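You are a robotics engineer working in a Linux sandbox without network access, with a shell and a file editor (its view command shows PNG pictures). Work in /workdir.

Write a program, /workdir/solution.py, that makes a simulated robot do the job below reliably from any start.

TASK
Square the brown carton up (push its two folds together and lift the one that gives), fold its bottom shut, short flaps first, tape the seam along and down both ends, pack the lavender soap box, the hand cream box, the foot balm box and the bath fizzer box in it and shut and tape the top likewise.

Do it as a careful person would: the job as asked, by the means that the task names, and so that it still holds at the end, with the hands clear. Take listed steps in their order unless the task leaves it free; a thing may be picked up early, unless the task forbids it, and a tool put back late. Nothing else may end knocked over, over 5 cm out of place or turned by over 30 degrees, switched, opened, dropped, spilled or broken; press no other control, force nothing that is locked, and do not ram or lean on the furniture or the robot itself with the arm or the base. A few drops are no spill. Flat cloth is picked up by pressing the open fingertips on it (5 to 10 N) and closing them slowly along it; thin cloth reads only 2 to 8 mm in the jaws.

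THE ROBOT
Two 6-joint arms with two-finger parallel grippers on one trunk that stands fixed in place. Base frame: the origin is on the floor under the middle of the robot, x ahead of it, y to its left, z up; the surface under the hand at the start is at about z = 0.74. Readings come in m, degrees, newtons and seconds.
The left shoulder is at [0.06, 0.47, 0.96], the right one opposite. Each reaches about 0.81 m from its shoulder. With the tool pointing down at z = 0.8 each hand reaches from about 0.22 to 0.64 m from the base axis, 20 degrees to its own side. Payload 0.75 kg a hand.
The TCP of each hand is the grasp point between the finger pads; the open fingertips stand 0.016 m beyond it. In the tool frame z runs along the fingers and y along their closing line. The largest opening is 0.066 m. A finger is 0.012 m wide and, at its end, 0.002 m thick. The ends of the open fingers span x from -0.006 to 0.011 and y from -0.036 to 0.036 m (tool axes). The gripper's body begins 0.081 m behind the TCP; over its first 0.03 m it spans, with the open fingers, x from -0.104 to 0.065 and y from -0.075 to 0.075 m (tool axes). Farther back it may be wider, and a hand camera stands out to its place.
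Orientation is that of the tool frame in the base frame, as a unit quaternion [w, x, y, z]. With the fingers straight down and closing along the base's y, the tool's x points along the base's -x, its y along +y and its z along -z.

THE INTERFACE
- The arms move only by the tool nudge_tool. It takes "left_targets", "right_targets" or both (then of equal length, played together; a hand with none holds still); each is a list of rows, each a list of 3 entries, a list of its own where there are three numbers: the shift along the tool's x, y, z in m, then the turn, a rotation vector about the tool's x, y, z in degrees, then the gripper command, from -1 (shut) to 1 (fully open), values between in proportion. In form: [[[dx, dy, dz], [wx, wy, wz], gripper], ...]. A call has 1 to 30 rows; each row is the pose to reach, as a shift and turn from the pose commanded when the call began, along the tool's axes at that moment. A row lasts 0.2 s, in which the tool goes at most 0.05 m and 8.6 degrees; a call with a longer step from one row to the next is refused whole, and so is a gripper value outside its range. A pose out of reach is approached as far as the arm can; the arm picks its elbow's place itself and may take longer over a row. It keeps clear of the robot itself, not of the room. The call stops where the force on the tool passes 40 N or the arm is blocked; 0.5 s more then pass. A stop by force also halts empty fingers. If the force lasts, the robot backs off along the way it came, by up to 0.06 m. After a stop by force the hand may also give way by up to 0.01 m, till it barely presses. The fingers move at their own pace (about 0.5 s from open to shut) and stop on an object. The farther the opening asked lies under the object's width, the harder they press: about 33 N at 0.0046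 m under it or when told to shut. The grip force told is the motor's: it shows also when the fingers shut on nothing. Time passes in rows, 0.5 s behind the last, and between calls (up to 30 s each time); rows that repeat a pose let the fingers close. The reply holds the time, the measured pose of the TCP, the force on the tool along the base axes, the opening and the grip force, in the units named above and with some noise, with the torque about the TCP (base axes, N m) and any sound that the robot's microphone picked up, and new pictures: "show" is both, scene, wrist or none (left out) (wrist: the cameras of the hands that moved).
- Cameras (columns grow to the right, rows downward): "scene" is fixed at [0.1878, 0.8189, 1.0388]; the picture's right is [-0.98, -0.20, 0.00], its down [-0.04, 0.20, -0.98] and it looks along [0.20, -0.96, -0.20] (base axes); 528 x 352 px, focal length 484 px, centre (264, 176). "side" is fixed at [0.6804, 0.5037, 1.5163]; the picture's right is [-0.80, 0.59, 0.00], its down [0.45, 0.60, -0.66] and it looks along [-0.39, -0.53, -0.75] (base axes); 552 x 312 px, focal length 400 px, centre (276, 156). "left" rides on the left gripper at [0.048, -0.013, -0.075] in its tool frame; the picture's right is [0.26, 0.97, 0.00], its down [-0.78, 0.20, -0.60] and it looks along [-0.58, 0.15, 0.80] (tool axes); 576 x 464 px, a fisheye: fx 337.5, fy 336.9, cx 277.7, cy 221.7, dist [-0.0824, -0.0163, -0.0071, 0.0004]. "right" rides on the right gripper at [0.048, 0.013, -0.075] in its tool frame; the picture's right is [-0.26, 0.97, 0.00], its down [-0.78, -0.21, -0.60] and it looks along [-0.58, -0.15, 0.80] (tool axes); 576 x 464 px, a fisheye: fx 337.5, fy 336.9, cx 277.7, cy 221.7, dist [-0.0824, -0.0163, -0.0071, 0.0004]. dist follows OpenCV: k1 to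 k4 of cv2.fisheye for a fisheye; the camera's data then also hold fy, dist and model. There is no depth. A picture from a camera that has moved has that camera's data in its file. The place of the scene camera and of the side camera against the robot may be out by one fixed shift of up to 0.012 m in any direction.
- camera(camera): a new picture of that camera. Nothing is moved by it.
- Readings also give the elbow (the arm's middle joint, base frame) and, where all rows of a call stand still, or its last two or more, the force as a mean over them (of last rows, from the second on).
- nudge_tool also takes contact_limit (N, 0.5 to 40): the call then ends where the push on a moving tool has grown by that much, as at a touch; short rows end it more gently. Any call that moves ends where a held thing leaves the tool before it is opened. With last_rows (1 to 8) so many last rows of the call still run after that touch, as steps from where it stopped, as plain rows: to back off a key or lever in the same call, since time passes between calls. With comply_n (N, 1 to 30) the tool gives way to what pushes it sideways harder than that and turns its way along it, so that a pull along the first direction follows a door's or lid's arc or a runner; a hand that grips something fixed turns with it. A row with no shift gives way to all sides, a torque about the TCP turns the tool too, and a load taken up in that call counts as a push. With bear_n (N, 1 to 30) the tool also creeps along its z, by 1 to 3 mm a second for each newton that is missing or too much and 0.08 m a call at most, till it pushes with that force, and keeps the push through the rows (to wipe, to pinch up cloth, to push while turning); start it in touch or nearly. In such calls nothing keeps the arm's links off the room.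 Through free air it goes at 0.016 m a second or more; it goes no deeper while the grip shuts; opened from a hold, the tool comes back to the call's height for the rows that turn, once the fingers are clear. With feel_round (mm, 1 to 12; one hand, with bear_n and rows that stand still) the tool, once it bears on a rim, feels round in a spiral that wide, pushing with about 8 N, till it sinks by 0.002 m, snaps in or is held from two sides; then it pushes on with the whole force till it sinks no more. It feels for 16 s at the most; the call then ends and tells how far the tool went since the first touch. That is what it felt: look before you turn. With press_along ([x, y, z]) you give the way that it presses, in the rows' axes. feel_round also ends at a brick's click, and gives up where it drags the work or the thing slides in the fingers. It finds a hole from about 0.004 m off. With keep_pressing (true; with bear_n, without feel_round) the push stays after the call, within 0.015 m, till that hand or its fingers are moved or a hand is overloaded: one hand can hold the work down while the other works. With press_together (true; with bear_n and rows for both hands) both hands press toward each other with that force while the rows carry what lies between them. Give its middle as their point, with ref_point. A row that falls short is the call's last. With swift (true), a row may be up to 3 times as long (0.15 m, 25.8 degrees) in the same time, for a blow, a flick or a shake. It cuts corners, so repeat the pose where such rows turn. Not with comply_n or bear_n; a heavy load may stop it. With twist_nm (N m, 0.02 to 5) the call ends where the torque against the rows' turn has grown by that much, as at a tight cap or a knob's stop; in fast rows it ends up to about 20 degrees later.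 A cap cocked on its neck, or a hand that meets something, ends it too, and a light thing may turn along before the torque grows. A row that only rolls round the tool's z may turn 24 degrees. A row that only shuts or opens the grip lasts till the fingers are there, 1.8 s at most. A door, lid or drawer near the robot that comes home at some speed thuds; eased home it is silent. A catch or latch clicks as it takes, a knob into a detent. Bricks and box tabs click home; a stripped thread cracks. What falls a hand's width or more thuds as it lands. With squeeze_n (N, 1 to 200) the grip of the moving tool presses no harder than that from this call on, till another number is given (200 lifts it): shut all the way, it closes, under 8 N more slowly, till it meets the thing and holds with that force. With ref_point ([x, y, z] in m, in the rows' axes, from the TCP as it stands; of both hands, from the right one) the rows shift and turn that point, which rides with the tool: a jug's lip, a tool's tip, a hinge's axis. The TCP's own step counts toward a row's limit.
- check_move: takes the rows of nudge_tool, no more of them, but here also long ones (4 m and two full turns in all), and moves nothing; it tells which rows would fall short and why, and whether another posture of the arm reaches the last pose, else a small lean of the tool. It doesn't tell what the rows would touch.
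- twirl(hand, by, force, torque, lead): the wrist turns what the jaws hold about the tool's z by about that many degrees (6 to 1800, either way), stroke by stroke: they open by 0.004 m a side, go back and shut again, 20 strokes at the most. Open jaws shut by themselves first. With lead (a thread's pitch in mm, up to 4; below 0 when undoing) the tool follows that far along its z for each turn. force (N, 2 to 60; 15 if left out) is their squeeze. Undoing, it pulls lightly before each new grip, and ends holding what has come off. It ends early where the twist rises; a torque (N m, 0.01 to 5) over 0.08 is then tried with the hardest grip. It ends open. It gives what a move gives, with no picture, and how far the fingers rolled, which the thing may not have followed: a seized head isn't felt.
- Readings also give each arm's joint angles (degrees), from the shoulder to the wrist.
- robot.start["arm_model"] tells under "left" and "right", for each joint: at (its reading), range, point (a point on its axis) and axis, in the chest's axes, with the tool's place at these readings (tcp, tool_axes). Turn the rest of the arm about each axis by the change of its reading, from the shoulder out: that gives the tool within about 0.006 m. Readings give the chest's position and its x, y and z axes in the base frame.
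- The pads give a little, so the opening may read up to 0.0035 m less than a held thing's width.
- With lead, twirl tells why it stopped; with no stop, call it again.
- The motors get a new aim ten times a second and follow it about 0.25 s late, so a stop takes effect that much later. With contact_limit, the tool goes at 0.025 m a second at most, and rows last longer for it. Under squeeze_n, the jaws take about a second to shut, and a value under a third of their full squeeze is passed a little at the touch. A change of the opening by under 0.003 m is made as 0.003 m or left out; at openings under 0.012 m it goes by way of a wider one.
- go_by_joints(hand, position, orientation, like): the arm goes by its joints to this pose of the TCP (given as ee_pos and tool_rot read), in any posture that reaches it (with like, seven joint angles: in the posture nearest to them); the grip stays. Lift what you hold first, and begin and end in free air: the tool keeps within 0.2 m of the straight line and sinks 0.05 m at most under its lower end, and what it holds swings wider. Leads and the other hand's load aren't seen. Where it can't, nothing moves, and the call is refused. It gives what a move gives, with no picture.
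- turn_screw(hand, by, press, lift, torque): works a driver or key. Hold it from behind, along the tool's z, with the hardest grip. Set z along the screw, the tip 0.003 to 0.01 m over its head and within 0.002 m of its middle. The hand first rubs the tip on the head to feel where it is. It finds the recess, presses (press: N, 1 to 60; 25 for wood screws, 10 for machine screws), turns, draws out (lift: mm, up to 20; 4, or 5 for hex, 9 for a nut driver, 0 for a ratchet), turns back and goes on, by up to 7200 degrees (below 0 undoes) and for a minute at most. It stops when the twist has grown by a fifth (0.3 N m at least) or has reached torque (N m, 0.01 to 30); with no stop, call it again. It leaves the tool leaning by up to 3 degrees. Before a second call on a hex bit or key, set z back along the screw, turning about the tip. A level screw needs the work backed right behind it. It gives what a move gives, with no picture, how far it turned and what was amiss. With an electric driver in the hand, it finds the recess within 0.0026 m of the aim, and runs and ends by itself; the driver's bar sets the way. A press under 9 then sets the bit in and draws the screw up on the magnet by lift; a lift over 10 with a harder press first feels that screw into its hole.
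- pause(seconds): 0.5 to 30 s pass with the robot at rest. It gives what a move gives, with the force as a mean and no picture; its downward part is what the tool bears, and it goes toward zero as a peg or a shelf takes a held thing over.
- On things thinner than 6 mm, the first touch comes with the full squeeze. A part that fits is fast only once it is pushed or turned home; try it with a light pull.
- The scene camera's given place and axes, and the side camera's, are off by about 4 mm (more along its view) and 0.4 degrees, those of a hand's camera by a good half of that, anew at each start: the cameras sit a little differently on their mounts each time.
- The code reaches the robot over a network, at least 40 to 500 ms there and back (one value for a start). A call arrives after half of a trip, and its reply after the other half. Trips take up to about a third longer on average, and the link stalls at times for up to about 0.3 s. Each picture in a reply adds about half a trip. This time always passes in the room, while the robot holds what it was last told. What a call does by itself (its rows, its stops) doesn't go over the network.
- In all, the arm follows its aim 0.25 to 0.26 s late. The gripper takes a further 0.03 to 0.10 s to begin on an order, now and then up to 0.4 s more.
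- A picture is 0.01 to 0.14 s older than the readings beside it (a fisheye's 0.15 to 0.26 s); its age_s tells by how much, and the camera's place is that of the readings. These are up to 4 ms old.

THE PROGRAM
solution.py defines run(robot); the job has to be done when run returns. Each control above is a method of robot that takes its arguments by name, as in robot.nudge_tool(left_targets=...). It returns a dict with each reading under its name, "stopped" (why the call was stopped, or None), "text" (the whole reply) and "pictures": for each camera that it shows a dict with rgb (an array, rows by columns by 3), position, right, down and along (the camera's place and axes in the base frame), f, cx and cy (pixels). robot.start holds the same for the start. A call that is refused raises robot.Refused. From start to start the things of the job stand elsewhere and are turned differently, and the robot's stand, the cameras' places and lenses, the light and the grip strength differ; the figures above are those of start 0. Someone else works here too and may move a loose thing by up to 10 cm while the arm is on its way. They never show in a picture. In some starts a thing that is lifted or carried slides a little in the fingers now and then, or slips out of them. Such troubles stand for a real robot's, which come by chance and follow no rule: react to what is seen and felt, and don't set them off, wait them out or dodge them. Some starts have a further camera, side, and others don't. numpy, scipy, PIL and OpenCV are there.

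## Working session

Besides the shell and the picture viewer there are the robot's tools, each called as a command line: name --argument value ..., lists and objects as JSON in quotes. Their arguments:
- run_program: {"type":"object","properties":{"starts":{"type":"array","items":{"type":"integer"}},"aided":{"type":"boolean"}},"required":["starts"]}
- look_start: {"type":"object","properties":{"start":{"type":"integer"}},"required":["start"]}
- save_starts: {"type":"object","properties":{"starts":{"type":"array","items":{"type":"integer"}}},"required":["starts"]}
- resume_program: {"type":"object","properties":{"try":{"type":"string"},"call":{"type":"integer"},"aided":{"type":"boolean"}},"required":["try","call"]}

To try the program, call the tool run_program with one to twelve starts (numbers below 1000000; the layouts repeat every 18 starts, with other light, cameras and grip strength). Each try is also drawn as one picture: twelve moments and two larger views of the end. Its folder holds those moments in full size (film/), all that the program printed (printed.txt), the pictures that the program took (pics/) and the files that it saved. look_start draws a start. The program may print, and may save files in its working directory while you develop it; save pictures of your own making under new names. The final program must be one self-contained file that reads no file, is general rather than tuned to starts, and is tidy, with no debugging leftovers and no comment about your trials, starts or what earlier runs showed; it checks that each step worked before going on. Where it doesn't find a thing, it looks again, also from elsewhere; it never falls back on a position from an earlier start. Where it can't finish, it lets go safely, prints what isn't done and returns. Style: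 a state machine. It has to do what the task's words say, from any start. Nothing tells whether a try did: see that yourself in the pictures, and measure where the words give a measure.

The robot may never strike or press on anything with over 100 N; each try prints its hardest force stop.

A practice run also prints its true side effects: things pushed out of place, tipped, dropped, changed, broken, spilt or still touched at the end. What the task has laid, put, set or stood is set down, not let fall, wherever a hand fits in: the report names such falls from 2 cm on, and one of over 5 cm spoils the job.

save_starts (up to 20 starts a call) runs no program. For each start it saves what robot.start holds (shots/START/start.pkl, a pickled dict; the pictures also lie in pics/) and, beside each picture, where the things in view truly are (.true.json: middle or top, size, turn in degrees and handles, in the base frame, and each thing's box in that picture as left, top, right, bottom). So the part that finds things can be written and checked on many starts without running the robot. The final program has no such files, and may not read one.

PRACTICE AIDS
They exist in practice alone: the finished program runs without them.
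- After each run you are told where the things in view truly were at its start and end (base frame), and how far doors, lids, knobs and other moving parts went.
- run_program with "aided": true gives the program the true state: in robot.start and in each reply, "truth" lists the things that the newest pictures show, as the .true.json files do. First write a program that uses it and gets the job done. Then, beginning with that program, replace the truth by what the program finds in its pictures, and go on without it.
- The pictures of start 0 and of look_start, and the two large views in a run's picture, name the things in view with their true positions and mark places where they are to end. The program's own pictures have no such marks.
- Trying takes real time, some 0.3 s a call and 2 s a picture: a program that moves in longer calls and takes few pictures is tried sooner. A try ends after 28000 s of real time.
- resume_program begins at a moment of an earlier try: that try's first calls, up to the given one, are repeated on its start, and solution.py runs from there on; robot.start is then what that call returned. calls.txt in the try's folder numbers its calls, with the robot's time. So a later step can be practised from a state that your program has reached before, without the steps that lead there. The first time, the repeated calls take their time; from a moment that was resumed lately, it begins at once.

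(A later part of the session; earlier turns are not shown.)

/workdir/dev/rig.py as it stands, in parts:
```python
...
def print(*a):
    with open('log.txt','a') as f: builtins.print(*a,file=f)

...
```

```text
truly, at the start (base frame, m): brown carton middle [0.361, -0.142, 0.742], turned -75.0 degrees; lavender soap box middle [0.398, 0.065, 0.759], turned 14.0 degrees; brown carton inside top [0.318, -0.154, 0.813], turned -75.0 degrees; hand cream box middle [0.382, 0.149, 0.761], turned 14.0 degrees; foot balm box middle [0.533, 0.095, 0.758], turned 14.0 degrees; bath fizzer box middle [0.519, 0.179, 0.769], turned 14.0 degrees; grey gift tray middle [0.454, 0.121, 0.746], turned 14.0 degrees; brown carton back wall middle [0.398, -0.277, 0.751], turned to 178.0 degrees (shut 90.0, open 0.0); brown carton back bottom flap middle [0.315, -0.3, 0.751], turned to 0.0 degrees (shut 90.0, open 0.0); brown carton left wall middle [0.353, -0.113, 0.748], turned to 2.0 degrees (shut 90.0, open 0.0); brown carton front bottom flap middle [0.278, -0.165, 0.742], turned to 0.0 degrees (shut 90.0, open 0.0); brown carton left bottom flap middle [0.274, -0.135, 0.748], turned to 0.0 degrees (shut 90.0, open 0.0); brown carton back top flap middle [0.482, -0.254, 0.751], turned to 0.0 degrees (shut 90.0, open 0.0); brown carton front top flap middle [0.445, -0.119, 0.742], turned to 0.0 degrees (shut 90.0, open 0.0); brown carton left top flap middle [0.433, -0.091, 0.748], turned to 0.0 degrees (shut 90.0, open 0.0); tape gun middle [0.433, -0.467, 0.769], turned -9.0 degrees
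truly, at the end (base frame, m): brown carton middle [0.362, -0.177, 0.792], turned 161.0 degrees; lavender soap box middle [0.424, -0.147, 0.762], turned 72.0 degrees; brown carton inside top [0.385, -0.109, 0.748], turned 161.0 degrees; hand cream box middle [0.395, -0.071, 0.764], turned -18.0 degrees; foot balm box middle [0.321, -0.108, 0.761], turned 72.0 degrees; tape gun middle [0.434, -0.466, 0.769], turned -9.0 degrees; brown carton front top flap middle [0.373, -0.143, 0.843], turned to 90.3 degrees (shut 90.0, open 0.0); brown carton left top flap middle [0.445, -0.131, 0.839], turned to 90.5 degrees (shut 90.0, open 0.0); brown carton right top flap middle [0.32, -0.086, 0.838], turned to 91.8 degrees (shut 90.0, open 0.0); brown carton back top flap middle [0.391, -0.073, 0.843], turned to 90.4 degrees (shut 90.0, open 0.0); brown carton left wall middle [0.479, -0.141, 0.792], turned to 87.6 degrees (shut 90.0, open 0.0); brown carton front bottom flap middle [0.373, -0.143, 0.742], turned to 90.0 degrees (shut 90.0, open 0.0)
truly, parts that move: brown carton back wall turns from 90 (shut) to 0 (open) degrees: 178 at the start, 45 to 178 on the way, 92.4 at the end; brown carton back bottom flap turns from 90 (shut) to 0 (open) degrees: 0 at the start, -5.9 to 90.7 on the way, 90 at the end; brown carton left wall turns from 90 (shut) to 0 (open) degrees: 2 at the start, 2 to 135 on the way, 87.6 at the end; brown carton front bottom flap turns from 90 (shut) to 0 (open) degrees: 0 at the start, -0.4 to 90.6 on the way, 90 at the end; brown carton left bottom flap turns from 90 (shut) to 0 (open) degrees: 0 at the start, 0 to 154.3 on the way, 89.7 at the end; brown carton back top flap turns from 90 (shut) to 0 (open) degrees: 0 at the start, -152.5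 to 90.4 on the way, 90.4 at the end; brown carton front top flap turns from 90 (shut) to 0 (open) degrees: 0 at the start, -153.7 to 90.4 on the way, 90.3 at the end; brown carton left top flap turns from 90 (shut) to 0 (open) degrees: 0 at the start, 0 to 149.4 on the way, 90.5 at the end
survey
calibrate
take stock
clear tray
align flat
sight flat
open flat
straighten
stand up
fold short flaps
bend long flaps
fold long flaps
fetch gun
tape
tape end
return gun
check tape
turn over
spread flaps
pick box
set box
pick box
set box
pick box
set box
pick box
set box
fold short flaps
bend long flaps
fold long flaps
fetch gun
tape
tape end
return gun
check tape
clear carton
check gun
return tray
finish

start 101: the program ran to its end; ended at 1681 s after 739 calls; force stops 0; side effects: none; picture: runs/126_start101/film.png
truly, at the start (base frame, m): lavender soap box middle [0.397, 0.186, 0.759], turned 29.0 degrees; brown carton inside top [0.465, -0.062, 0.813], turned -143.0 degrees; hand cream box middle [0.361, 0.263, 0.761], turned 29.0 degrees; foot balm box middle [0.52, 0.248, 0.758], turned 29.0 degrees; bath fizzer box middle [0.486, 0.326, 0.769], turned 29.0 degrees; brown carton back bottom flap middle [0.328, -0.113, 0.751], turned to 0.0 degrees (shut 90.0, open 0.0); brown carton back wall middle [0.38, -0.182, 0.751], turned to 178.0 degrees (shut 90.0, open 0.0); brown carton front bottom flap middle [0.44, -0.029, 0.742], turned to 0.0 degrees (shut 90.0, open 0.0); brown carton right wall middle [0.356, -0.2, 0.744], turned to 2.0 degrees (shut 90.0, open 0.0); brown carton left bottom flap middle [0.467, -0.014, 0.748], turned to 0.0 degrees (shut 90.0, open 0.0); brown carton left wall middle [0.516, -0.08, 0.748], turned to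 2.0 degrees (shut 90.0, open 0.0); brown carton back top flap middle [0.432, -0.251, 0.751], turned to 0.0 degrees (shut 90.0, open 0.0); brown carton right top flap middle [0.405, -0.266, 0.744], turned to -0.0 degrees (shut 90.0, open 0.0); brown carton front top flap middle [0.544, -0.167, 0.742], turned to 0.0 degrees (shut 90.0, open 0.0); brown carton left top flap middle [0.566, -0.146, 0.748], turned to 0.0 degrees (shut 90.0, open 0.0); grey gift tray middle [0.437, 0.253, 0.746], turned 29.0 degrees
truly, at the end (base frame, m): brown carton middle [0.36, -0.173, 0.792], turned 159.0 degrees; lavender soap box middle [0.429, -0.15, 0.762], turned 69.0 degrees; brown carton inside top [0.386, -0.106, 0.748], turned 159.0 degrees; hand cream box middle [0.401, -0.071, 0.764], turned -20.0 degrees; foot balm box middle [0.323, -0.103, 0.761], turned 68.0 degrees; bath fizzer box middle [0.374, -0.126, 0.77], turned -22.0 degrees; tape gun middle [0.456, -0.508, 0.769], turned -7.0 degrees; grey gift tray middle [0.434, 0.26, 0.746], turned 27.0 degrees; brown carton front top flap middle [0.373, -0.139, 0.843], turned to 90.3 degrees (shut 90.0, open 0.0); brown carton left top flap middle [0.444, -0.13, 0.839], turned to 90.4 degrees (shut 90.0, open 0.0); brown carton right top flap middle [0.322, -0.08, 0.838], turned to 92.0 degrees (shut 90.0, open 0.0); brown carton left wall middle [0.478, -0.142, 0.792], turned to 87.7 degrees (shut 90.0, open 0.0); brown carton back top flap middle [0.394, -0.07, 0.843], turned to 90.4 degrees (shut 90.0, open 0.0)
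truly, parts that move: brown carton back bottom flap turns from 90 (shut) to 0 (open) degrees: 0 at the start, -8.9 to 90.7 on the way, 90 at the end; brown carton back wall turns from 90 (shut) to 0 (open) degrees: 178 at the start, 45 to 178 on the way, 92.3 at the end; brown carton front bottom flap turns from 90 (shut) to 0 (open) degrees: 0 at the start, -0.9 to 90.6 on the way, 90.2 at the end; brown carton right wall turns from 90 (shut) to 0 (open) degrees: 2 at the start, 2 to 135 on the way, 87.7 at the end; brown carton left bottom flap turns from 90 (shut) to 0 (open) degrees: 0 at the start, 0 to 161.7 on the way, 89.7 at the end; brown carton left wall turns from 90 (shut) to 0 (open) degrees: 2 at the start, 2 to 135 on the way, 87.7 at the end; brown carton back top flap turns from 90 (shut) to 0 (open) degrees: 0 at the start, -154.2 to 90.4 on the way, 90.4 at the end; brown carton right top flap turns from 90 (shut) to 0 (open) degrees: -0 at the start, -0 to 153.3 on the way, 92 at the end
survey
calibrate
take stock
clear tray
align flat
sight flat
open flat
straighten
stand up
fold short flaps
bend long flaps
fold long flaps
fetch gun
tape
tape end
  failed: no tape comes off the roll on the near end
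draw back
look again
bend long flaps
fold long flaps
fetch gun
tape
tape end
return gun
check tape
turn over
spread flaps
pick box
set box
pick box
set box
pick box
set box
pick box
set box
fold short flaps
bend long flaps
fold long flaps
fetch gun
tape
tape end
return gun
check tape
clear carton
check gun
return tray
finish

start 102: the program ran to its end; ended at 1316 s after 617 calls; force stops 0; side effects: none; picture: runs/126_start102/film.png
truly, at the start (base frame, m): brown carton middle [0.439, -0.115, 0.742], turned -71.0 degrees; lavender soap box middle [0.349, 0.136, 0.759], turned 19.0 degrees; brown carton inside top [0.396, -0.13, 0.813], turned -71.0 degrees; hand cream box middle [0.327, 0.218, 0.761], turned 19.0 degrees; foot balm box middle [0.481, 0.176, 0.758], turned 19.0 degrees; bath fizzer box middle [0.461, 0.259, 0.769], turned 19.0 degrees; grey gift tray middle [0.4, 0.196, 0.746], turned 19.0 degrees; brown carton left bottom flap middle [0.351, -0.114, 0.748], turned to 0.0 degrees (shut 90.0, open 0.0); brown carton front bottom flap middle [0.357, -0.143, 0.742], turned to 0.0 degrees (shut 90.0, open 0.0); brown carton left wall middle [0.429, -0.087, 0.748], turned to 2.0 degrees (shut 90.0, open 0.0); brown carton left top flap middle [0.507, -0.06, 0.748], turned to 0.0 degrees (shut 90.0, open 0.0); brown carton front top flap middle [0.52, -0.087, 0.742], turned to 0.0 degrees (shut 90.0, open 0.0); brown carton back bottom flap middle [0.402, -0.276, 0.751], turned to 0.0 degrees (shut 90.0, open 0.0); brown carton right bottom flap middle [0.416, -0.303, 0.744], turned to -0.0 degrees (shut 90.0, open 0.0); brown carton back wall middle [0.484, -0.248, 0.751], turned to 178.0 degrees (shut 90.0, open 0.0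); brown carton back top flap middle [0.566, -0.22, 0.751], turned to 0.0 degrees (shut 90.0, open 0.0)
truly, at the end (base frame, m): brown carton middle [0.36, -0.177, 0.792], turned 161.0 degrees; lavender soap box middle [0.428, -0.148, 0.762], turned 75.0 degrees; brown carton inside top [0.383, -0.109, 0.748], turned 161.0 degrees; hand cream box middle [0.395, -0.071, 0.764], turned -17.0 degrees; foot balm box middle [0.32, -0.111, 0.761], turned 73.0 degrees; bath fizzer box middle [0.372, -0.127, 0.769], turned -17.0 degrees; tape gun middle [0.45, -0.572, 0.769], turned -3.0 degrees; brown carton front top flap middle [0.372, -0.143, 0.843], turned to 90.2 degrees (shut 90.0, open 0.0); grey gift tray middle [0.398, 0.196, 0.746], turned 20.0 degrees; brown carton left top flap middle [0.443, -0.131, 0.839], turned to 90.3 degrees (shut 90.0, open 0.0); brown carton right top flap middle [0.318, -0.085, 0.838], turned to 91.6 degrees (shut 90.0, open 0.0); brown carton back top flap middle [0.389, -0.073, 0.843], turned to 90.4 degrees (shut 90.0, open 0.0); brown carton left wall middle [0.477, -0.14, 0.792], turned to 87.3 degrees (shut 90.0, open 0.0); brown carton front bottom flap middle [0.372, -0.143, 0.742], turned to 90.0 degrees (shut 90.0, open 0.0)
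truly, parts that move: brown carton left bottom flap turns from 90 (shut) to 0 (open) degrees: 0 at the start, 0 to 154 on the way, 89.7 at the end; brown carton front bottom flap turns from 90 (shut) to 0 (open) degrees: 0 at the start, -1.4 to 90.4 on the way, 90 at the end; brown carton left wall turns from 90 (shut) to 0 (open) degrees: 2 at the start, 2 to 135 on the way, 87.3 at the end; brown carton left top flap turns from 90 (shut) to 0 (open) degrees: 0 at the start, 0 to 149.4 on the way, 90.3 at the end; brown carton front top flap turns from 90 (shut) to 0 (open) degrees: 0 at the start, -154.2 to 90.4 on the way, 90.2 at the end; brown carton back bottom flap turns from 90 (shut) to 0 (open) degrees: 0 at the start, -8.1 to 90.5 on the way, 90 at the end; brown carton right bottom flap turns from 90 (shut) to 0 (open) degrees: -0 at the start, -0 to 162.2 on the way, 89.7 at the end; brown carton back wall turns from 90 (shut) to 0 (open) degrees: 178 at the start, 45 to 178 on the way, 92.7 at the end
survey
calibrate
take stock
clear tray
align flat
sight flat
open flat
straighten
stand up
fold short flaps
bend long flaps
fold long flaps
fetch gun
tape
tape end
return gun
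check tape
turn over
spread flaps
pick box
set box
pick box
set box
pick box
set box
pick box
set box
fold short flaps
bend long flaps
fold long flaps
fetch gun
tape
tape end
return gun
check tape
clear carton
check gun
return tray
finish

start 104: the program ran to its end; ended at 1671 s after 792 calls; force stops 0; side effects: none; picture: runs/126_start104/film.png
truly, at the start (base frame, m): brown carton middle [0.365, -0.209, 0.742], turned -107.0 degrees; lavender soap box middle [0.522, 0.079, 0.759], turned 95.0 degrees; brown carton inside top [0.323, -0.196, 0.813], turned -107.0 degrees; hand cream box middle [0.437, 0.078, 0.761], turned 95.0 degrees; foot balm box middle [0.516, 0.217, 0.758], turned 95.0 degrees; bath fizzer box middle [0.431, 0.218, 0.769], turned 95.0 degrees; brown carton left wall middle [0.374, -0.18, 0.748], turned to 2.0 degrees (shut 90.0, open 0.0); brown carton left bottom flap middle [0.295, -0.156, 0.748], turned to 0.0 degrees (shut 90.0, open 0.0); grey gift tray middle [0.477, 0.144, 0.746], turned 95.0 degrees; brown carton front bottom flap middle [0.283, -0.184, 0.742], turned to 0.0 degrees (shut 90.0, open 0.0); brown carton back wall middle [0.325, -0.343, 0.751], turned to 178.0 degrees (shut 90.0, open 0.0); brown carton left top flap middle [0.453, -0.203, 0.748], turned to 0.0 degrees (shut 90.0, open 0.0); brown carton front top flap middle [0.448, -0.233, 0.742], turned to 0.0 degrees (shut 90.0, open 0.0); brown carton back bottom flap middle [0.243, -0.318, 0.751], turned to 0.0 degrees (shut 90.0, open 0.0); brown carton back top flap middle [0.408, -0.368, 0.751], turned to 0.0 degrees (shut 90.0, open 0.0); brown carton right wall middle [0.317, -0.372, 0.744], turned to 2.0 degrees (shut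 90.0, open 0.0)
truly, at the end (base frame, m): brown carton middle [0.361, -0.175, 0.792], turned 160.0 degrees; lavender soap box middle [0.431, -0.147, 0.762], turned 71.0 degrees; brown carton inside top [0.386, -0.108, 0.748], turned 160.0 degrees; hand cream box middle [0.395, -0.067, 0.764], turned -18.0 degrees; foot balm box middle [0.32, -0.109, 0.761], turned 71.0 degrees; bath fizzer box middle [0.373, -0.128, 0.769], turned 72.0 degrees; tape gun middle [0.353, -0.646, 0.769], turned -5.0 degrees; brown carton front top flap middle [0.373, -0.142, 0.843], turned to 90.3 degrees (shut 90.0, open 0.0); brown carton left top flap middle [0.444, -0.131, 0.839], turned to 90.7 degrees (shut 90.0, open 0.0); brown carton right top flap middle [0.321, -0.083, 0.838], turned to 91.9 degrees (shut 90.0, open 0.0); brown carton left wall middle [0.478, -0.142, 0.792], turned to 87.2 degrees (shut 90.0, open 0.0); grey gift tray middle [0.474, 0.16, 0.746], turned 96.0 degrees; brown carton back top flap middle [0.392, -0.072, 0.843], turned to 90.4 degrees (shut 90.0, open 0.0); brown carton front bottom flap middle [0.373, -0.142, 0.742], turned to 90.0 degrees (shut 90.0, open 0.0)
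truly, parts that move: brown carton left wall turns from 90 (shut) to 0 (open) degrees: 2 at the start, 2 to 135 on the way, 87.2 at the end; brown carton left bottom flap turns from 90 (shut) to 0 (open) degrees: 0 at the start, 0 to 153.3 on the way, 89.7 at the end; brown carton front bottom flap turns from 90 (shut) to 0 (open) degrees: 0 at the start, -3 to 90.4 on the way, 90 at the end; brown carton back wall turns from 90 (shut) to 0 (open) degrees: 178 at the start, 45 to 178 on the way, 92.8 at the end; brown carton left top flap turns from 90 (shut) to 0 (open) degrees: 0 at the start, 0 to 149.4 on the way, 90.7 at the end; brown carton front top flap turns from 90 (shut) to 0 (open) degrees: 0 at the start, -152.1 to 90.5 on the way, 90.3 at the end; brown carton back bottom flap turns from 90 (shut) to 0 (open) degrees: 0 at the start, -7 to 90.5 on the way, 90 at the end; brown carton back top flap turns from 90 (shut) to 0 (open) degrees: 0 at the start, -153 to 90.4 on the way, 90.4 at the end
survey
calibrate
take stock
clear tray
align flat
sight flat
open flat
straighten
stand up
fold short flaps
bend long flaps
fold long flaps
fetch gun
tape
tape end
return gun
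check tape
turn over
spread flaps
pick box
set box
pick box
set box
pick box
set box
pick box
set box
fold short flaps
bend long flaps
fold long flaps
fetch gun
  failed: the hands were stopped: stopped in row 10 (right hand): the held thing left the tool; the commanded pose is now the measured one
draw back
look again
bend long flaps
fold long flaps
fetch gun
  failed: the hands were stopped: stopped in row 17 (right hand): the held thing left the tool; the commanded pose is now the measured one
draw back
look again
bend long flaps
fold long flaps
fetch gun
tape
tape end
return gun
check tape
clear carton
check gun
return tray
finish
```

```bash
cd /workdir; cmp solution.py dev/sol.py && echo same; wc -l solution.py; cd tmp; cat ts.py; python3 ts.py 126 86 93 94 95 96 97 && cp /tmp/ts.png /tmp/ts_a.png; python3 ts.py 126 98 99 100 101 102 104 && cp /tmp/ts.png /tmp/ts_b.png; python3 -c "
from PIL import Image
print(Image.open('/tmp/ts_a.png').size, Image.open('/tmp/ts_b.png').size)"
```

```text
same
3080 solution.py
"""ts.py run starts : the hand pictures after each taping, and the last scene picture"""
import sys,glob,os,json; sys.dont_write_bytecode=True; sys.path.insert(0,'/workdir/dev')
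import numpy as np, cv2
from PIL import Image, ImageDraw
def crop(f,c,S=190):
    p=json.load(open(f[:-3]+'json')); im=np.array(Image.open(f).convert('RGB')); o=np.array(p['position']); R=np.array([p['right'],p['down'],p['along']])
    z=c-o; z/=np.linalg.norm(z); x=np.cross(z,(0,0,1)); x/=np.linalg.norm(x); y=np.cross(z,x)
    u,v=np.meshgrid(*[np.linspace(-.16,.16,S)]*2); q=(c+u[...,None]*x+v[...,None]*y-o)@R.T
    r=np.hypot(q[...,0],q[...,1]); a=np.arctan2(r,q[...,2]); t=a*a; k=p['dist']; b=a*(1+t*(k[0]+t*(k[1]+t*(k[2]+t*k[3]))))/r
    return cv2.remap(im,(p['cx']+p['f']*q[...,0]*b).astype('f4'),(p['cy']+p['fy']*q[...,1]*b).astype('f4'),cv2.INTER_AREA)
rows=[]
for s in sys.argv[2:]:
    d='/workdir/runs/%s_start%s'%(sys.argv[1],s); F=[f for f in sorted(glob.glob(d+'/pics/*.png'),key=lambda f:int(os.path.basename(f).split('_')[0])) if 'scene' not in f and 'side' not in f]
    N=[int(os.path.basename(f).split('_')[0]) for f in F]; I=[i for i in range(3,len(F)-1) if N[i]-N[i-1]>38 and all('right' in f for f in F[i-3:i])]
    I=[next((j for j in range(i,min(i+5,len(F)-3),2) if all('right' in f for f in F[j+1:j+4])),None) for i in I]; I=[i for i in I if i]
    if len(I)<2: print(s,'incomplete',[N[i] for i in I]); continue
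    row=[crop(F[i+k],np.array(c)) for i,c in ((I[0],(.39,-.085,.88)),(I[-1],(.385,-.11,.81))) for k in (0,1,2,3)]
    row.append(np.array(Image.open(sorted(glob.glob(d+'/film/*.png'))[-1]).convert('RGB').resize((285,190),Image.LANCZOS)))
    im=Image.fromarray(np.hstack(row)); ImageDraw.Draw(im).text((3,3),s,fill='red'); rows.append(np.array(im))
Image.fromarray(np.vstack(rows)).save('/tmp/ts.png')
(1805, 1140) (1805, 1140)
```

View /tmp/ts_a.png

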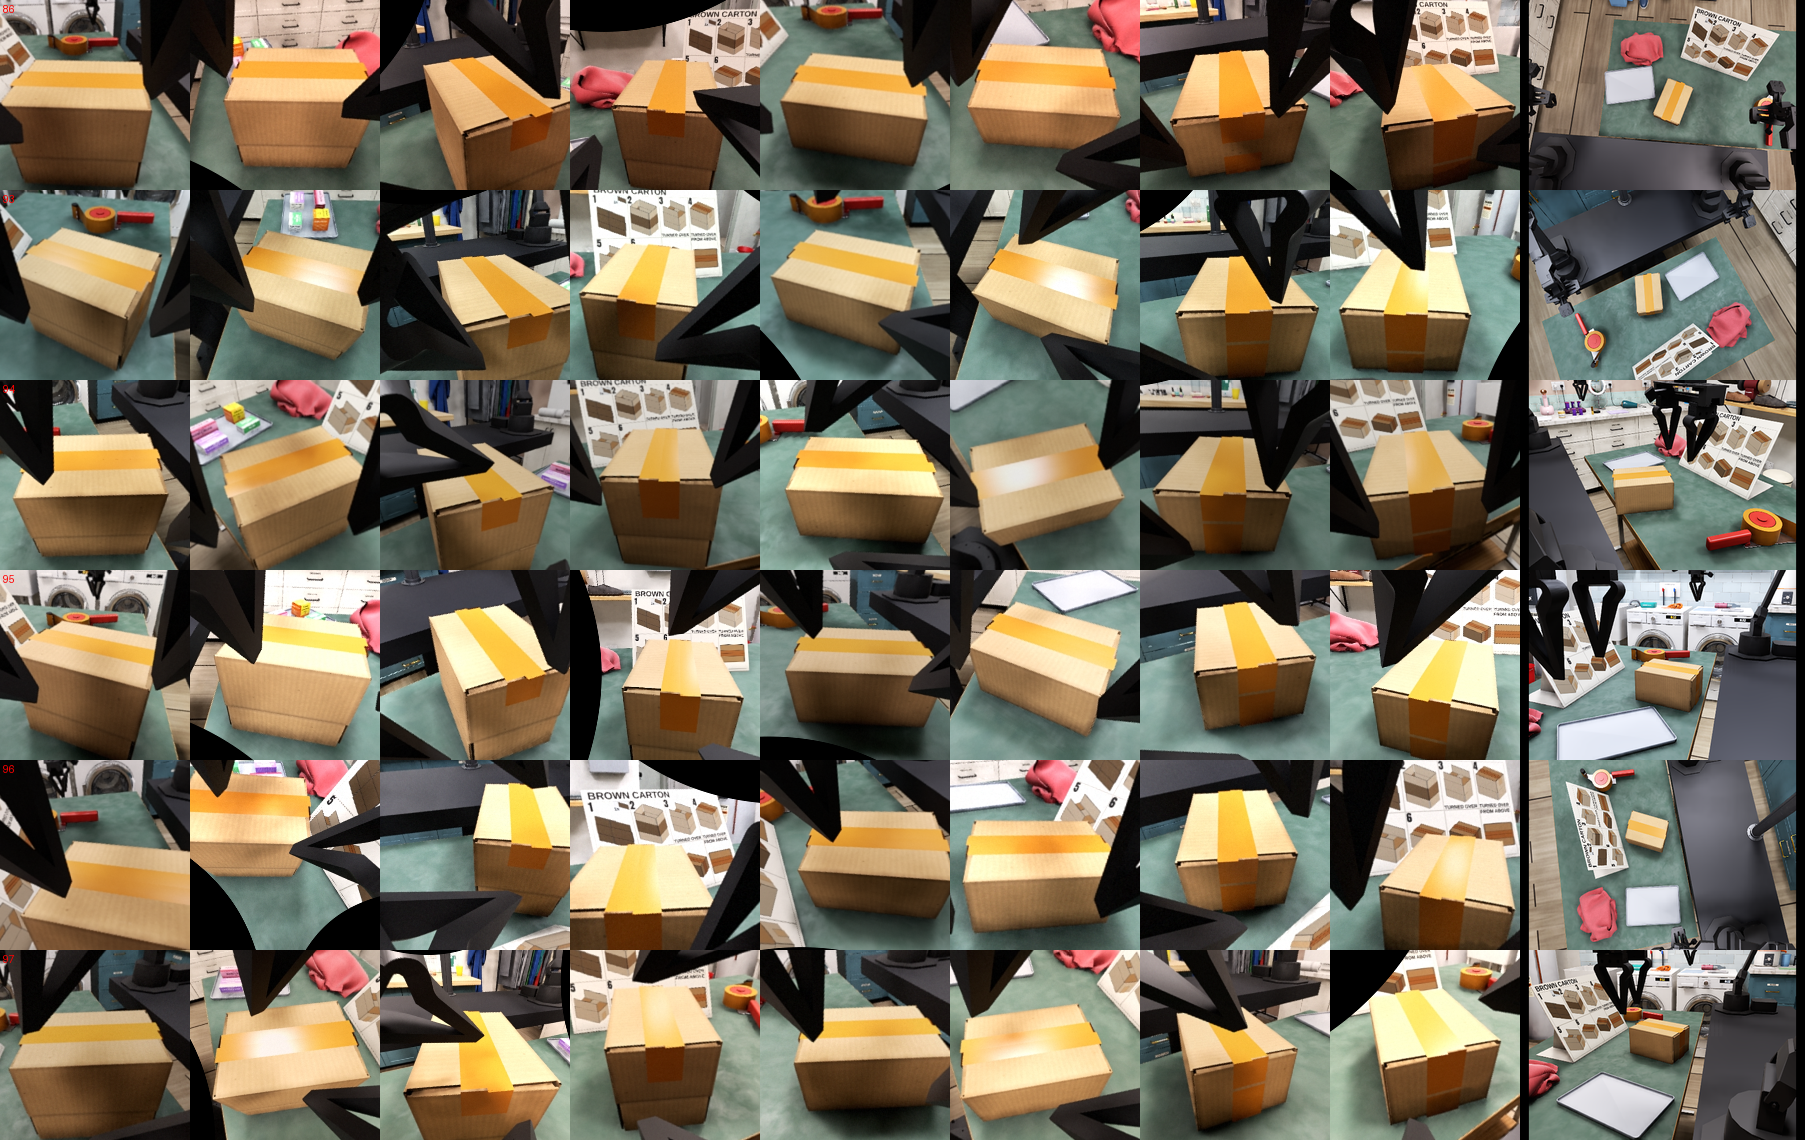

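View /tmp/ts_b.png

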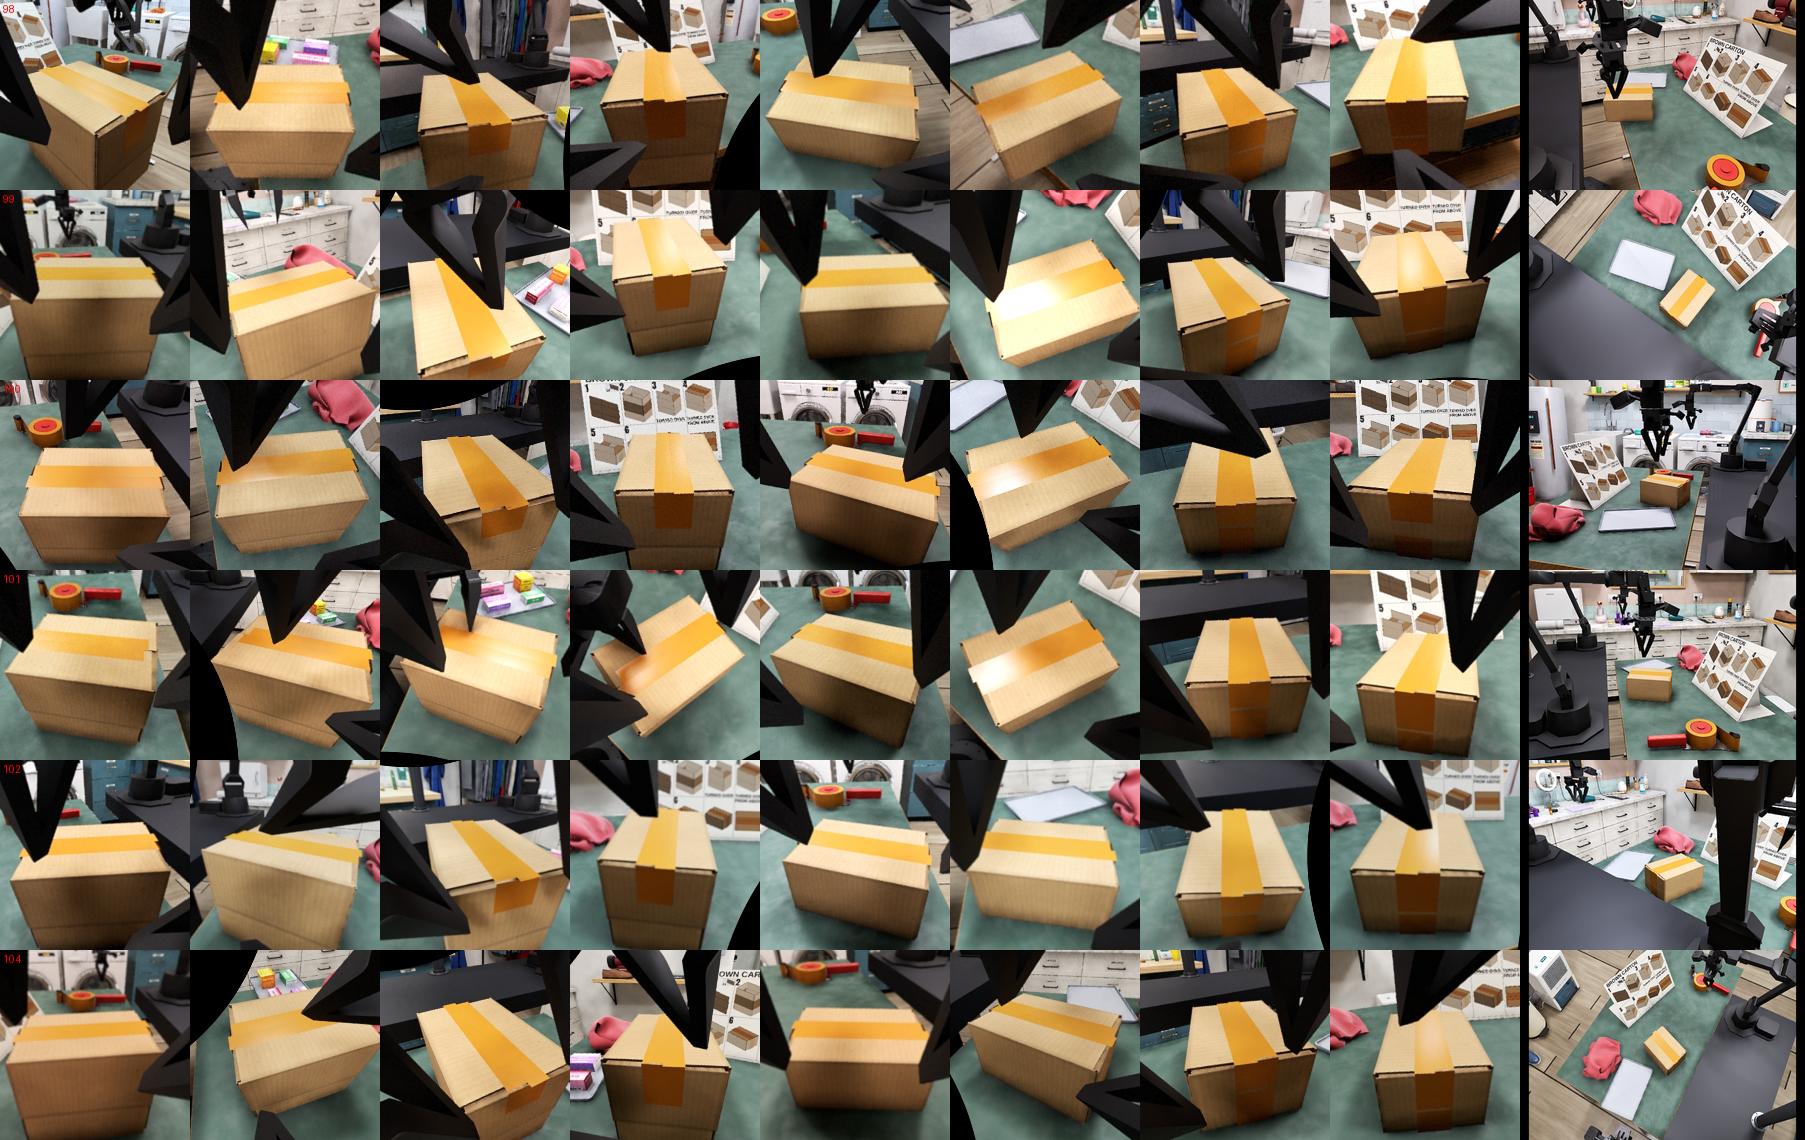

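```bash
cd /workdir/runs; for s in 97 100 101 95 104; do echo "=== $s"; cat 126_start$s/printed.txt | cut -c1-220 | tail -45; ls 126_start$s; ls 126_start$s/pics/*.png | xargs -n1 basename | sort -n | tr '\n' ' '; echo; done
```

```text
=== 97
survey
calibrate
take stock
clear tray
align flat
sight flat
open flat
straighten
stand up
fold short flaps
bend long flaps
fold long flaps
fetch gun
tape
tape end
return gun
check tape
turn over
spread flaps
pick box
set box
pick box
set box
pick box
set box
pick box
set box
fold short flaps
bend long flaps
fold long flaps
fetch gun
tape
tape end
return gun
check tape
clear carton
check gun
return tray
finish
calls.txt
film
film.png
pics
printed.txt
solution.py
000_left.png 000_right.png 000_scene.png 000_side.png 003_left.png 005_right.png 009_left.png 011_right.png 015_left.png 017_right.png 023_right.png 029_right.png 034_right.png 038_right.png 042_right.png 047_right.png 051_right.png 055_right.png 059_right.png 067_left.png 072_left.png 076_left.png 083_left.png 088_left.png 092_left.png 096_left.png 099_left.png 104_left.png 122_left.png 125_left.png 128_left.png 148_right.png 152_right.png 156_right.png 162_left.png 165_left.png 170_left.png 189_left.png 193_right.png 211_left.png 214_right.png 226_left.png 229_right.png 248_left.png 252_right.png 265_left.png 268_right.png 287_left.png 291_right.png 303_right.png 306_right.png 310_right.png 319_right.png 323_right.png 376_left.png 381_right.png 386_right.png 393_right.png 411_left.png 415_right.png 430_left.png 433_right.png 445_left.png 448_right.png 452_left.png 468_left.png 488_left.png 505_left.png 524_left.png 527_right.png 540_left.png 543_right.png 561_left.png 565_right.png 577_right.png 580_right.png 584_right.png 587_right.png 590_right.png 593_right.png 596_right.png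 609_right.png 614_right.png 661_left.png 665_right.png 670_right.png 676_right.png 679_right.png 682_right.png 685_right.png 689_left.png 692_left.png 703_left.png 706_left.png 
=== 100
survey
calibrate
take stock
clear tray
align flat
sight flat
open flat
straighten
stand up
fold short flaps
bend long flaps
fold long flaps
fetch gun
tape
tape end
return gun
check tape
turn over
spread flaps
pick box
set box
pick box
set box
pick box
set box
pick box
set box
fold short flaps
bend long flaps
fold long flaps
fetch gun
tape
tape end
return gun
check tape
clear carton
check gun
return tray
finish
calls.txt
film
film.png
pics
printed.txt
solution.py
000_left.png 000_right.png 000_scene.png 000_side.png 003_left.png 005_right.png 009_left.png 011_right.png 015_left.png 017_right.png 023_right.png 029_right.png 034_right.png 038_right.png 042_right.png 046_right.png 049_right.png 054_right.png 058_right.png 065_left.png 070_left.png 074_left.png 079_left.png 083_left.png 088_left.png 093_left.png 098_left.png 101_left.png 105_left.png 122_left.png 125_left.png 129_left.png 154_right.png 157_right.png 161_right.png 166_left.png 171_left.png 176_left.png 196_left.png 199_right.png 217_left.png 220_right.png 232_left.png 236_right.png 253_left.png 257_right.png 268_left.png 271_right.png 290_left.png 293_right.png 306_right.png 309_right.png 312_right.png 315_right.png 319_right.png 329_right.png 333_right.png 382_left.png 386_right.png 392_right.png 397_right.png 416_left.png 420_right.png 432_left.png 435_right.png 446_left.png 449_right.png 454_left.png 470_left.png 492_left.png 508_left.png 526_left.png 529_right.png 540_left.png 543_right.png 563_left.png 567_right.png 579_right.png 582_right.png 585_right.png 592_right.png 596_right.png 644_left.png 648_right.png 653_right.png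 657_right.png 660_right.png 663_right.png 666_right.png 669_left.png 672_left.png 686_left.png 689_left.png 
=== 101
take stock
clear tray
align flat
sight flat
open flat
straighten
stand up
fold short flaps
bend long flaps
fold long flaps
fetch gun
tape
tape end
  failed: no tape comes off the roll on the near end
draw back
look again
bend long flaps
fold long flaps
fetch gun
tape
tape end
return gun
check tape
turn over
spread flaps
pick box
set box
pick box
set box
pick box
set box
pick box
set box
fold short flaps
bend long flaps
fold long flaps
fetch gun
tape
tape end
return gun
check tape
clear carton
check gun
return tray
finish
calls.txt
film
film.png
pics
printed.txt
solution.py
000_left.png 000_right.png 000_scene.png 000_side.png 003_left.png 005_right.png 009_left.png 011_right.png 015_left.png 017_right.png 022_right.png 027_right.png 032_right.png 037_right.png 043_right.png 047_right.png 052_right.png 056_right.png 059_right.png 063_right.png 070_left.png 075_left.png 082_left.png 087_left.png 092_left.png 097_left.png 100_left.png 104_left.png 109_left.png 123_left.png 127_left.png 130_left.png 150_right.png 153_right.png 158_right.png 164_left.png 168_left.png 174_left.png 192_left.png 196_right.png 213_left.png 217_right.png 230_left.png 233_right.png 250_left.png 255_right.png 267_left.png 270_right.png 290_left.png 293_right.png 306_right.png 309_right.png 313_right.png 322_right.png 326_right.png 403_left.png 407_right.png 420_right.png 423_right.png 426_right.png 436_right.png 440_right.png 491_left.png 495_right.png 500_right.png 507_right.png 527_left.png 531_right.png 542_left.png 545_right.png 556_left.png 559_right.png 564_left.png 581_left.png 599_left.png 615_left.png 632_left.png 635_right.png 647_left.png 650_right.png 667_left.png 671_right.png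 683_right.png 686_right.png 689_right.png 698_right.png 702_right.png 753_left.png 757_right.png 762_right.png 766_right.png 769_right.png 772_right.png 775_right.png 778_left.png 781_left.png 795_left.png 798_left.png 
=== 95
take stock
clear tray
align flat
sight flat
align flat
sight flat
open flat
straighten
stand up
fold short flaps
bend long flaps
fold long flaps
fetch gun
tape
tape end
return gun
check tape
turn over
spread flaps
pick box
set box
pick box
set box
pick box
set box
pick box
set box
fold short flaps
bend long flaps
fold long flaps
fetch gun
  failed: the hands were stopped: stopped in row 6 (right hand): the held thing left the tool; the commanded pose is now the measured one
draw back
look again
bend long flaps
fold long flaps
fetch gun
tape
tape end
return gun
check tape
clear carton
check gun
return tray
finish
calls.txt
film
film.png
pics
printed.txt
solution.py
000_left.png 000_right.png 000_scene.png 000_side.png 003_left.png 005_right.png 009_left.png 011_right.png 015_left.png 017_right.png 022_right.png 027_right.png 031_right.png 035_right.png 041_right.png 045_right.png 049_right.png 053_right.png 056_right.png 060_right.png 067_left.png 072_left.png 076_left.png 080_left.png 085_left.png 089_left.png 092_left.png 096_left.png 100_left.png 117_left.png 121_left.png 124_left.png 142_right.png 147_right.png 150_right.png 156_left.png 161_left.png 167_left.png 187_right.png 192_right.png 196_right.png 201_right.png 206_left.png 211_left.png 215_left.png 233_left.png 236_right.png 254_left.png 257_right.png 271_left.png 274_right.png 294_left.png 300_right.png 314_left.png 317_right.png 342_left.png 345_right.png 359_right.png 362_right.png 365_right.png 377_right.png 382_right.png 439_left.png 444_right.png 449_right.png 453_right.png 471_left.png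 476_right.png 488_left.png 491_right.png 503_left.png 506_right.png 511_left.png 536_left.png 560_left.png 584_left.png 606_left.png 609_right.png 622_left.png 625_right.png 639_left.png 642_right.png 662_left.png 666_right.png 679_right.png 682_right.png 685_right.png 703_right.png 706_right.png 709_right.png 713_left.png 716_right.png 730_right.png 733_right.png 736_right.png 746_right.png 750_right.png 802_left.png 808_right.png 814_right.png 820_right.png 839_left.png 844_right.png 847_right.png 850_right.png 853_right.png 856_left.png 859_left.png 875_left.png 878_left.png 894_left.png 898_left.png 
=== 104
open flat
straighten
stand up
fold short flaps
bend long flaps
fold long flaps
fetch gun
tape
tape end
return gun
check tape
turn over
spread flaps
pick box
set box
pick box
set box
pick box
set box
pick box
set box
fold short flaps
bend long flaps
fold long flaps
fetch gun
  failed: the hands were stopped: stopped in row 10 (right hand): the held thing left the tool; the commanded pose is now the measured one
draw back
look again
bend long flaps
fold long flaps
fetch gun
  failed: the hands were stopped: stopped in row 17 (right hand): the held thing left the tool; the commanded pose is now the measured one
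draw back
look again
bend long flaps
fold long flaps
fetch gun
tape
tape end
return gun
check tape
clear carton
check gun
return tray
finish
calls.txt
film
film.png
pics
printed.txt
solution.py
000_left.png 000_right.png 000_scene.png 000_side.png 003_left.png 005_right.png 009_left.png 011_right.png 015_left.png 017_right.png 022_right.png 027_right.png 034_right.png 038_right.png 043_right.png 048_right.png 052_right.png 056_right.png 061_right.png 067_left.png 073_left.png 080_left.png 084_left.png 087_left.png 092_left.png 096_left.png 099_left.png 104_left.png 107_left.png 111_left.png 114_left.png 130_left.png 134_left.png 137_left.png 150_left.png 153_left.png 156_left.png 176_right.png 181_right.png 184_right.png 190_left.png 193_left.png 199_left.png 218_left.png 221_right.png 238_left.png 242_right.png 255_left.png 258_right.png 275_left.png 279_right.png 290_left.png 293_right.png 312_left.png 315_right.png 328_right.png 331_right.png 335_right.png 344_right.png 350_right.png 399_left.png 403_right.png 410_right.png 414_right.png 433_left.png 437_right.png 451_left.png 454_right.png 464_left.png 467_right.png 471_left.png 489_left.png 508_left.png 527_left.png 543_left.png 546_right.png 557_left.png 560_right.png 578_left.png 582_right.png 594_right.png 597_right.png 600_right.png 615_right.png 618_right.png 621_right.png 626_left.png 629_right.png 642_right.png 645_right.png 648_right.png 651_right.png 656_right.png 671_right.png 674_right.png 677_right.png 681_left.png 684_right.png 687_right.png 691_right.png 694_right.png 697_right.png 712_right.png 715_right.png 718_right.png 731_right.png 735_right.png 738_right.png 747_right.png 752_right.png 803_left.png 807_right.png 812_right.png 817_right.png 820_right.png 823_right.png 826_right.png 829_left.png 832_left.png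 848_left.png 851_left.png 
```

```bash
cd /workdir/runs; python3 - <<'E'
from PIL import Image, ImageDraw
L=[(97,'524_left'),(97,'527_right'),(100,'526_left'),(100,'529_right'),(101,'403_left'),(101,'407_right'),(101,'500_right'),(101,'507_right')]
W,H=480,387
im=Image.new('RGB',(4*W,2*H))
for i,(s,n) in enumerate(L):
    a=Image.open(f'126_start{s}/pics/{n}.png').convert('RGB').resize((W,H),Image.LANCZOS); ImageDraw.Draw(a).text((4,4),f'{s} {n}',fill='red'); im.paste(a,((i%4)*W,(i//4)*H))
im.save('/tmp/chk.png')
E
cd /workdir; python3 tmp/lint.py; grep -nE "open\(|np\.load|pickle|imread|imwrite|\.save\(|truth" solution.py | head; sed -n 1,40p solution.py
```

```text
lines 3081 max len 120
over120 []
trailing []
no doc __init__ 205
unused local is_mat b
no doc __init__ 1011
1290:def half_open(flat):
2646:        self.carton = half_open(flat @ Pose((near - NEAR_FOLD, 0, 0)))
3036:            self.carton = self.carton or half_open(self.flat)
import re
from collections import Counter, namedtuple
from contextlib import suppress
from itertools import islice, product
from operator import itemgetter

import cv2
import numpy as np
from scipy.ndimage import map_coordinates
from scipy.optimize import least_squares
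from scipy.spatial import cKDTree
from scipy.spatial.transform import Rotation

TABLE = 0.74
HANDS = ("left", "right")
OTHER = {"left": "right", "right": "left"}
RANDOM = np.random.default_rng(0)


class Trouble(Exception):
    """A step did not work and cannot be put right where it stands."""


def expect(condition, otherwise):
    if not condition:
        raise Trouble(otherwise)


# ---------------------------------------------------------------- geometry

def vec(*values):
    return np.array(values, float)


def unit(v):
    return v / np.linalg.norm(v, axis=-1, keepdims=True)


def wrap(angle):
    return (angle + 180) % 360 - 180
```

View /tmp/chk.png

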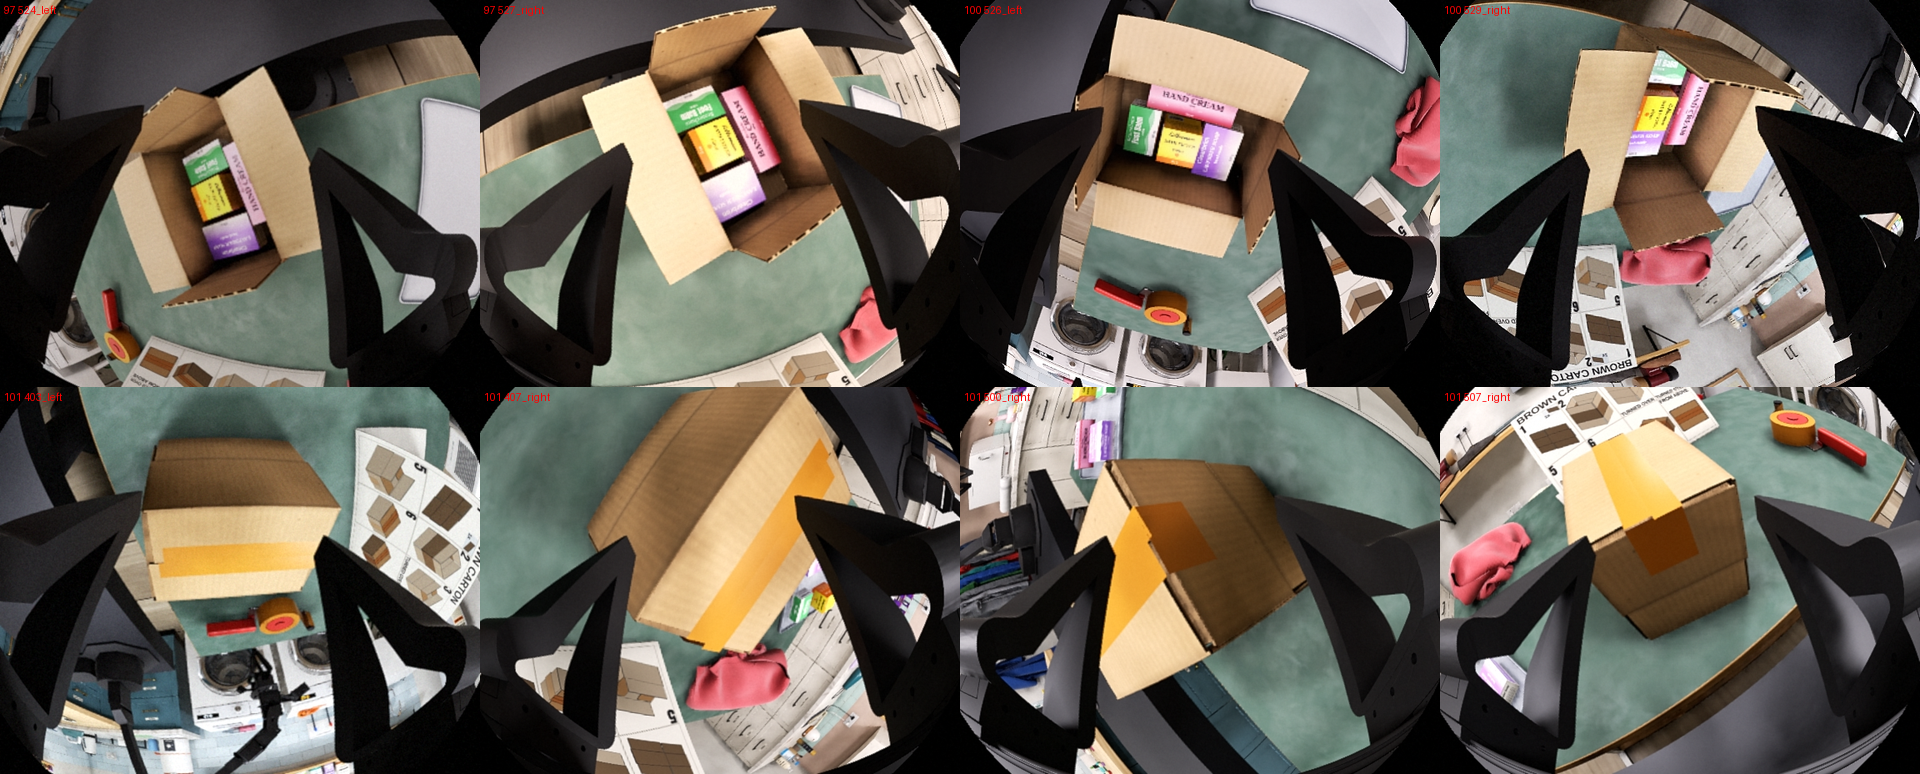

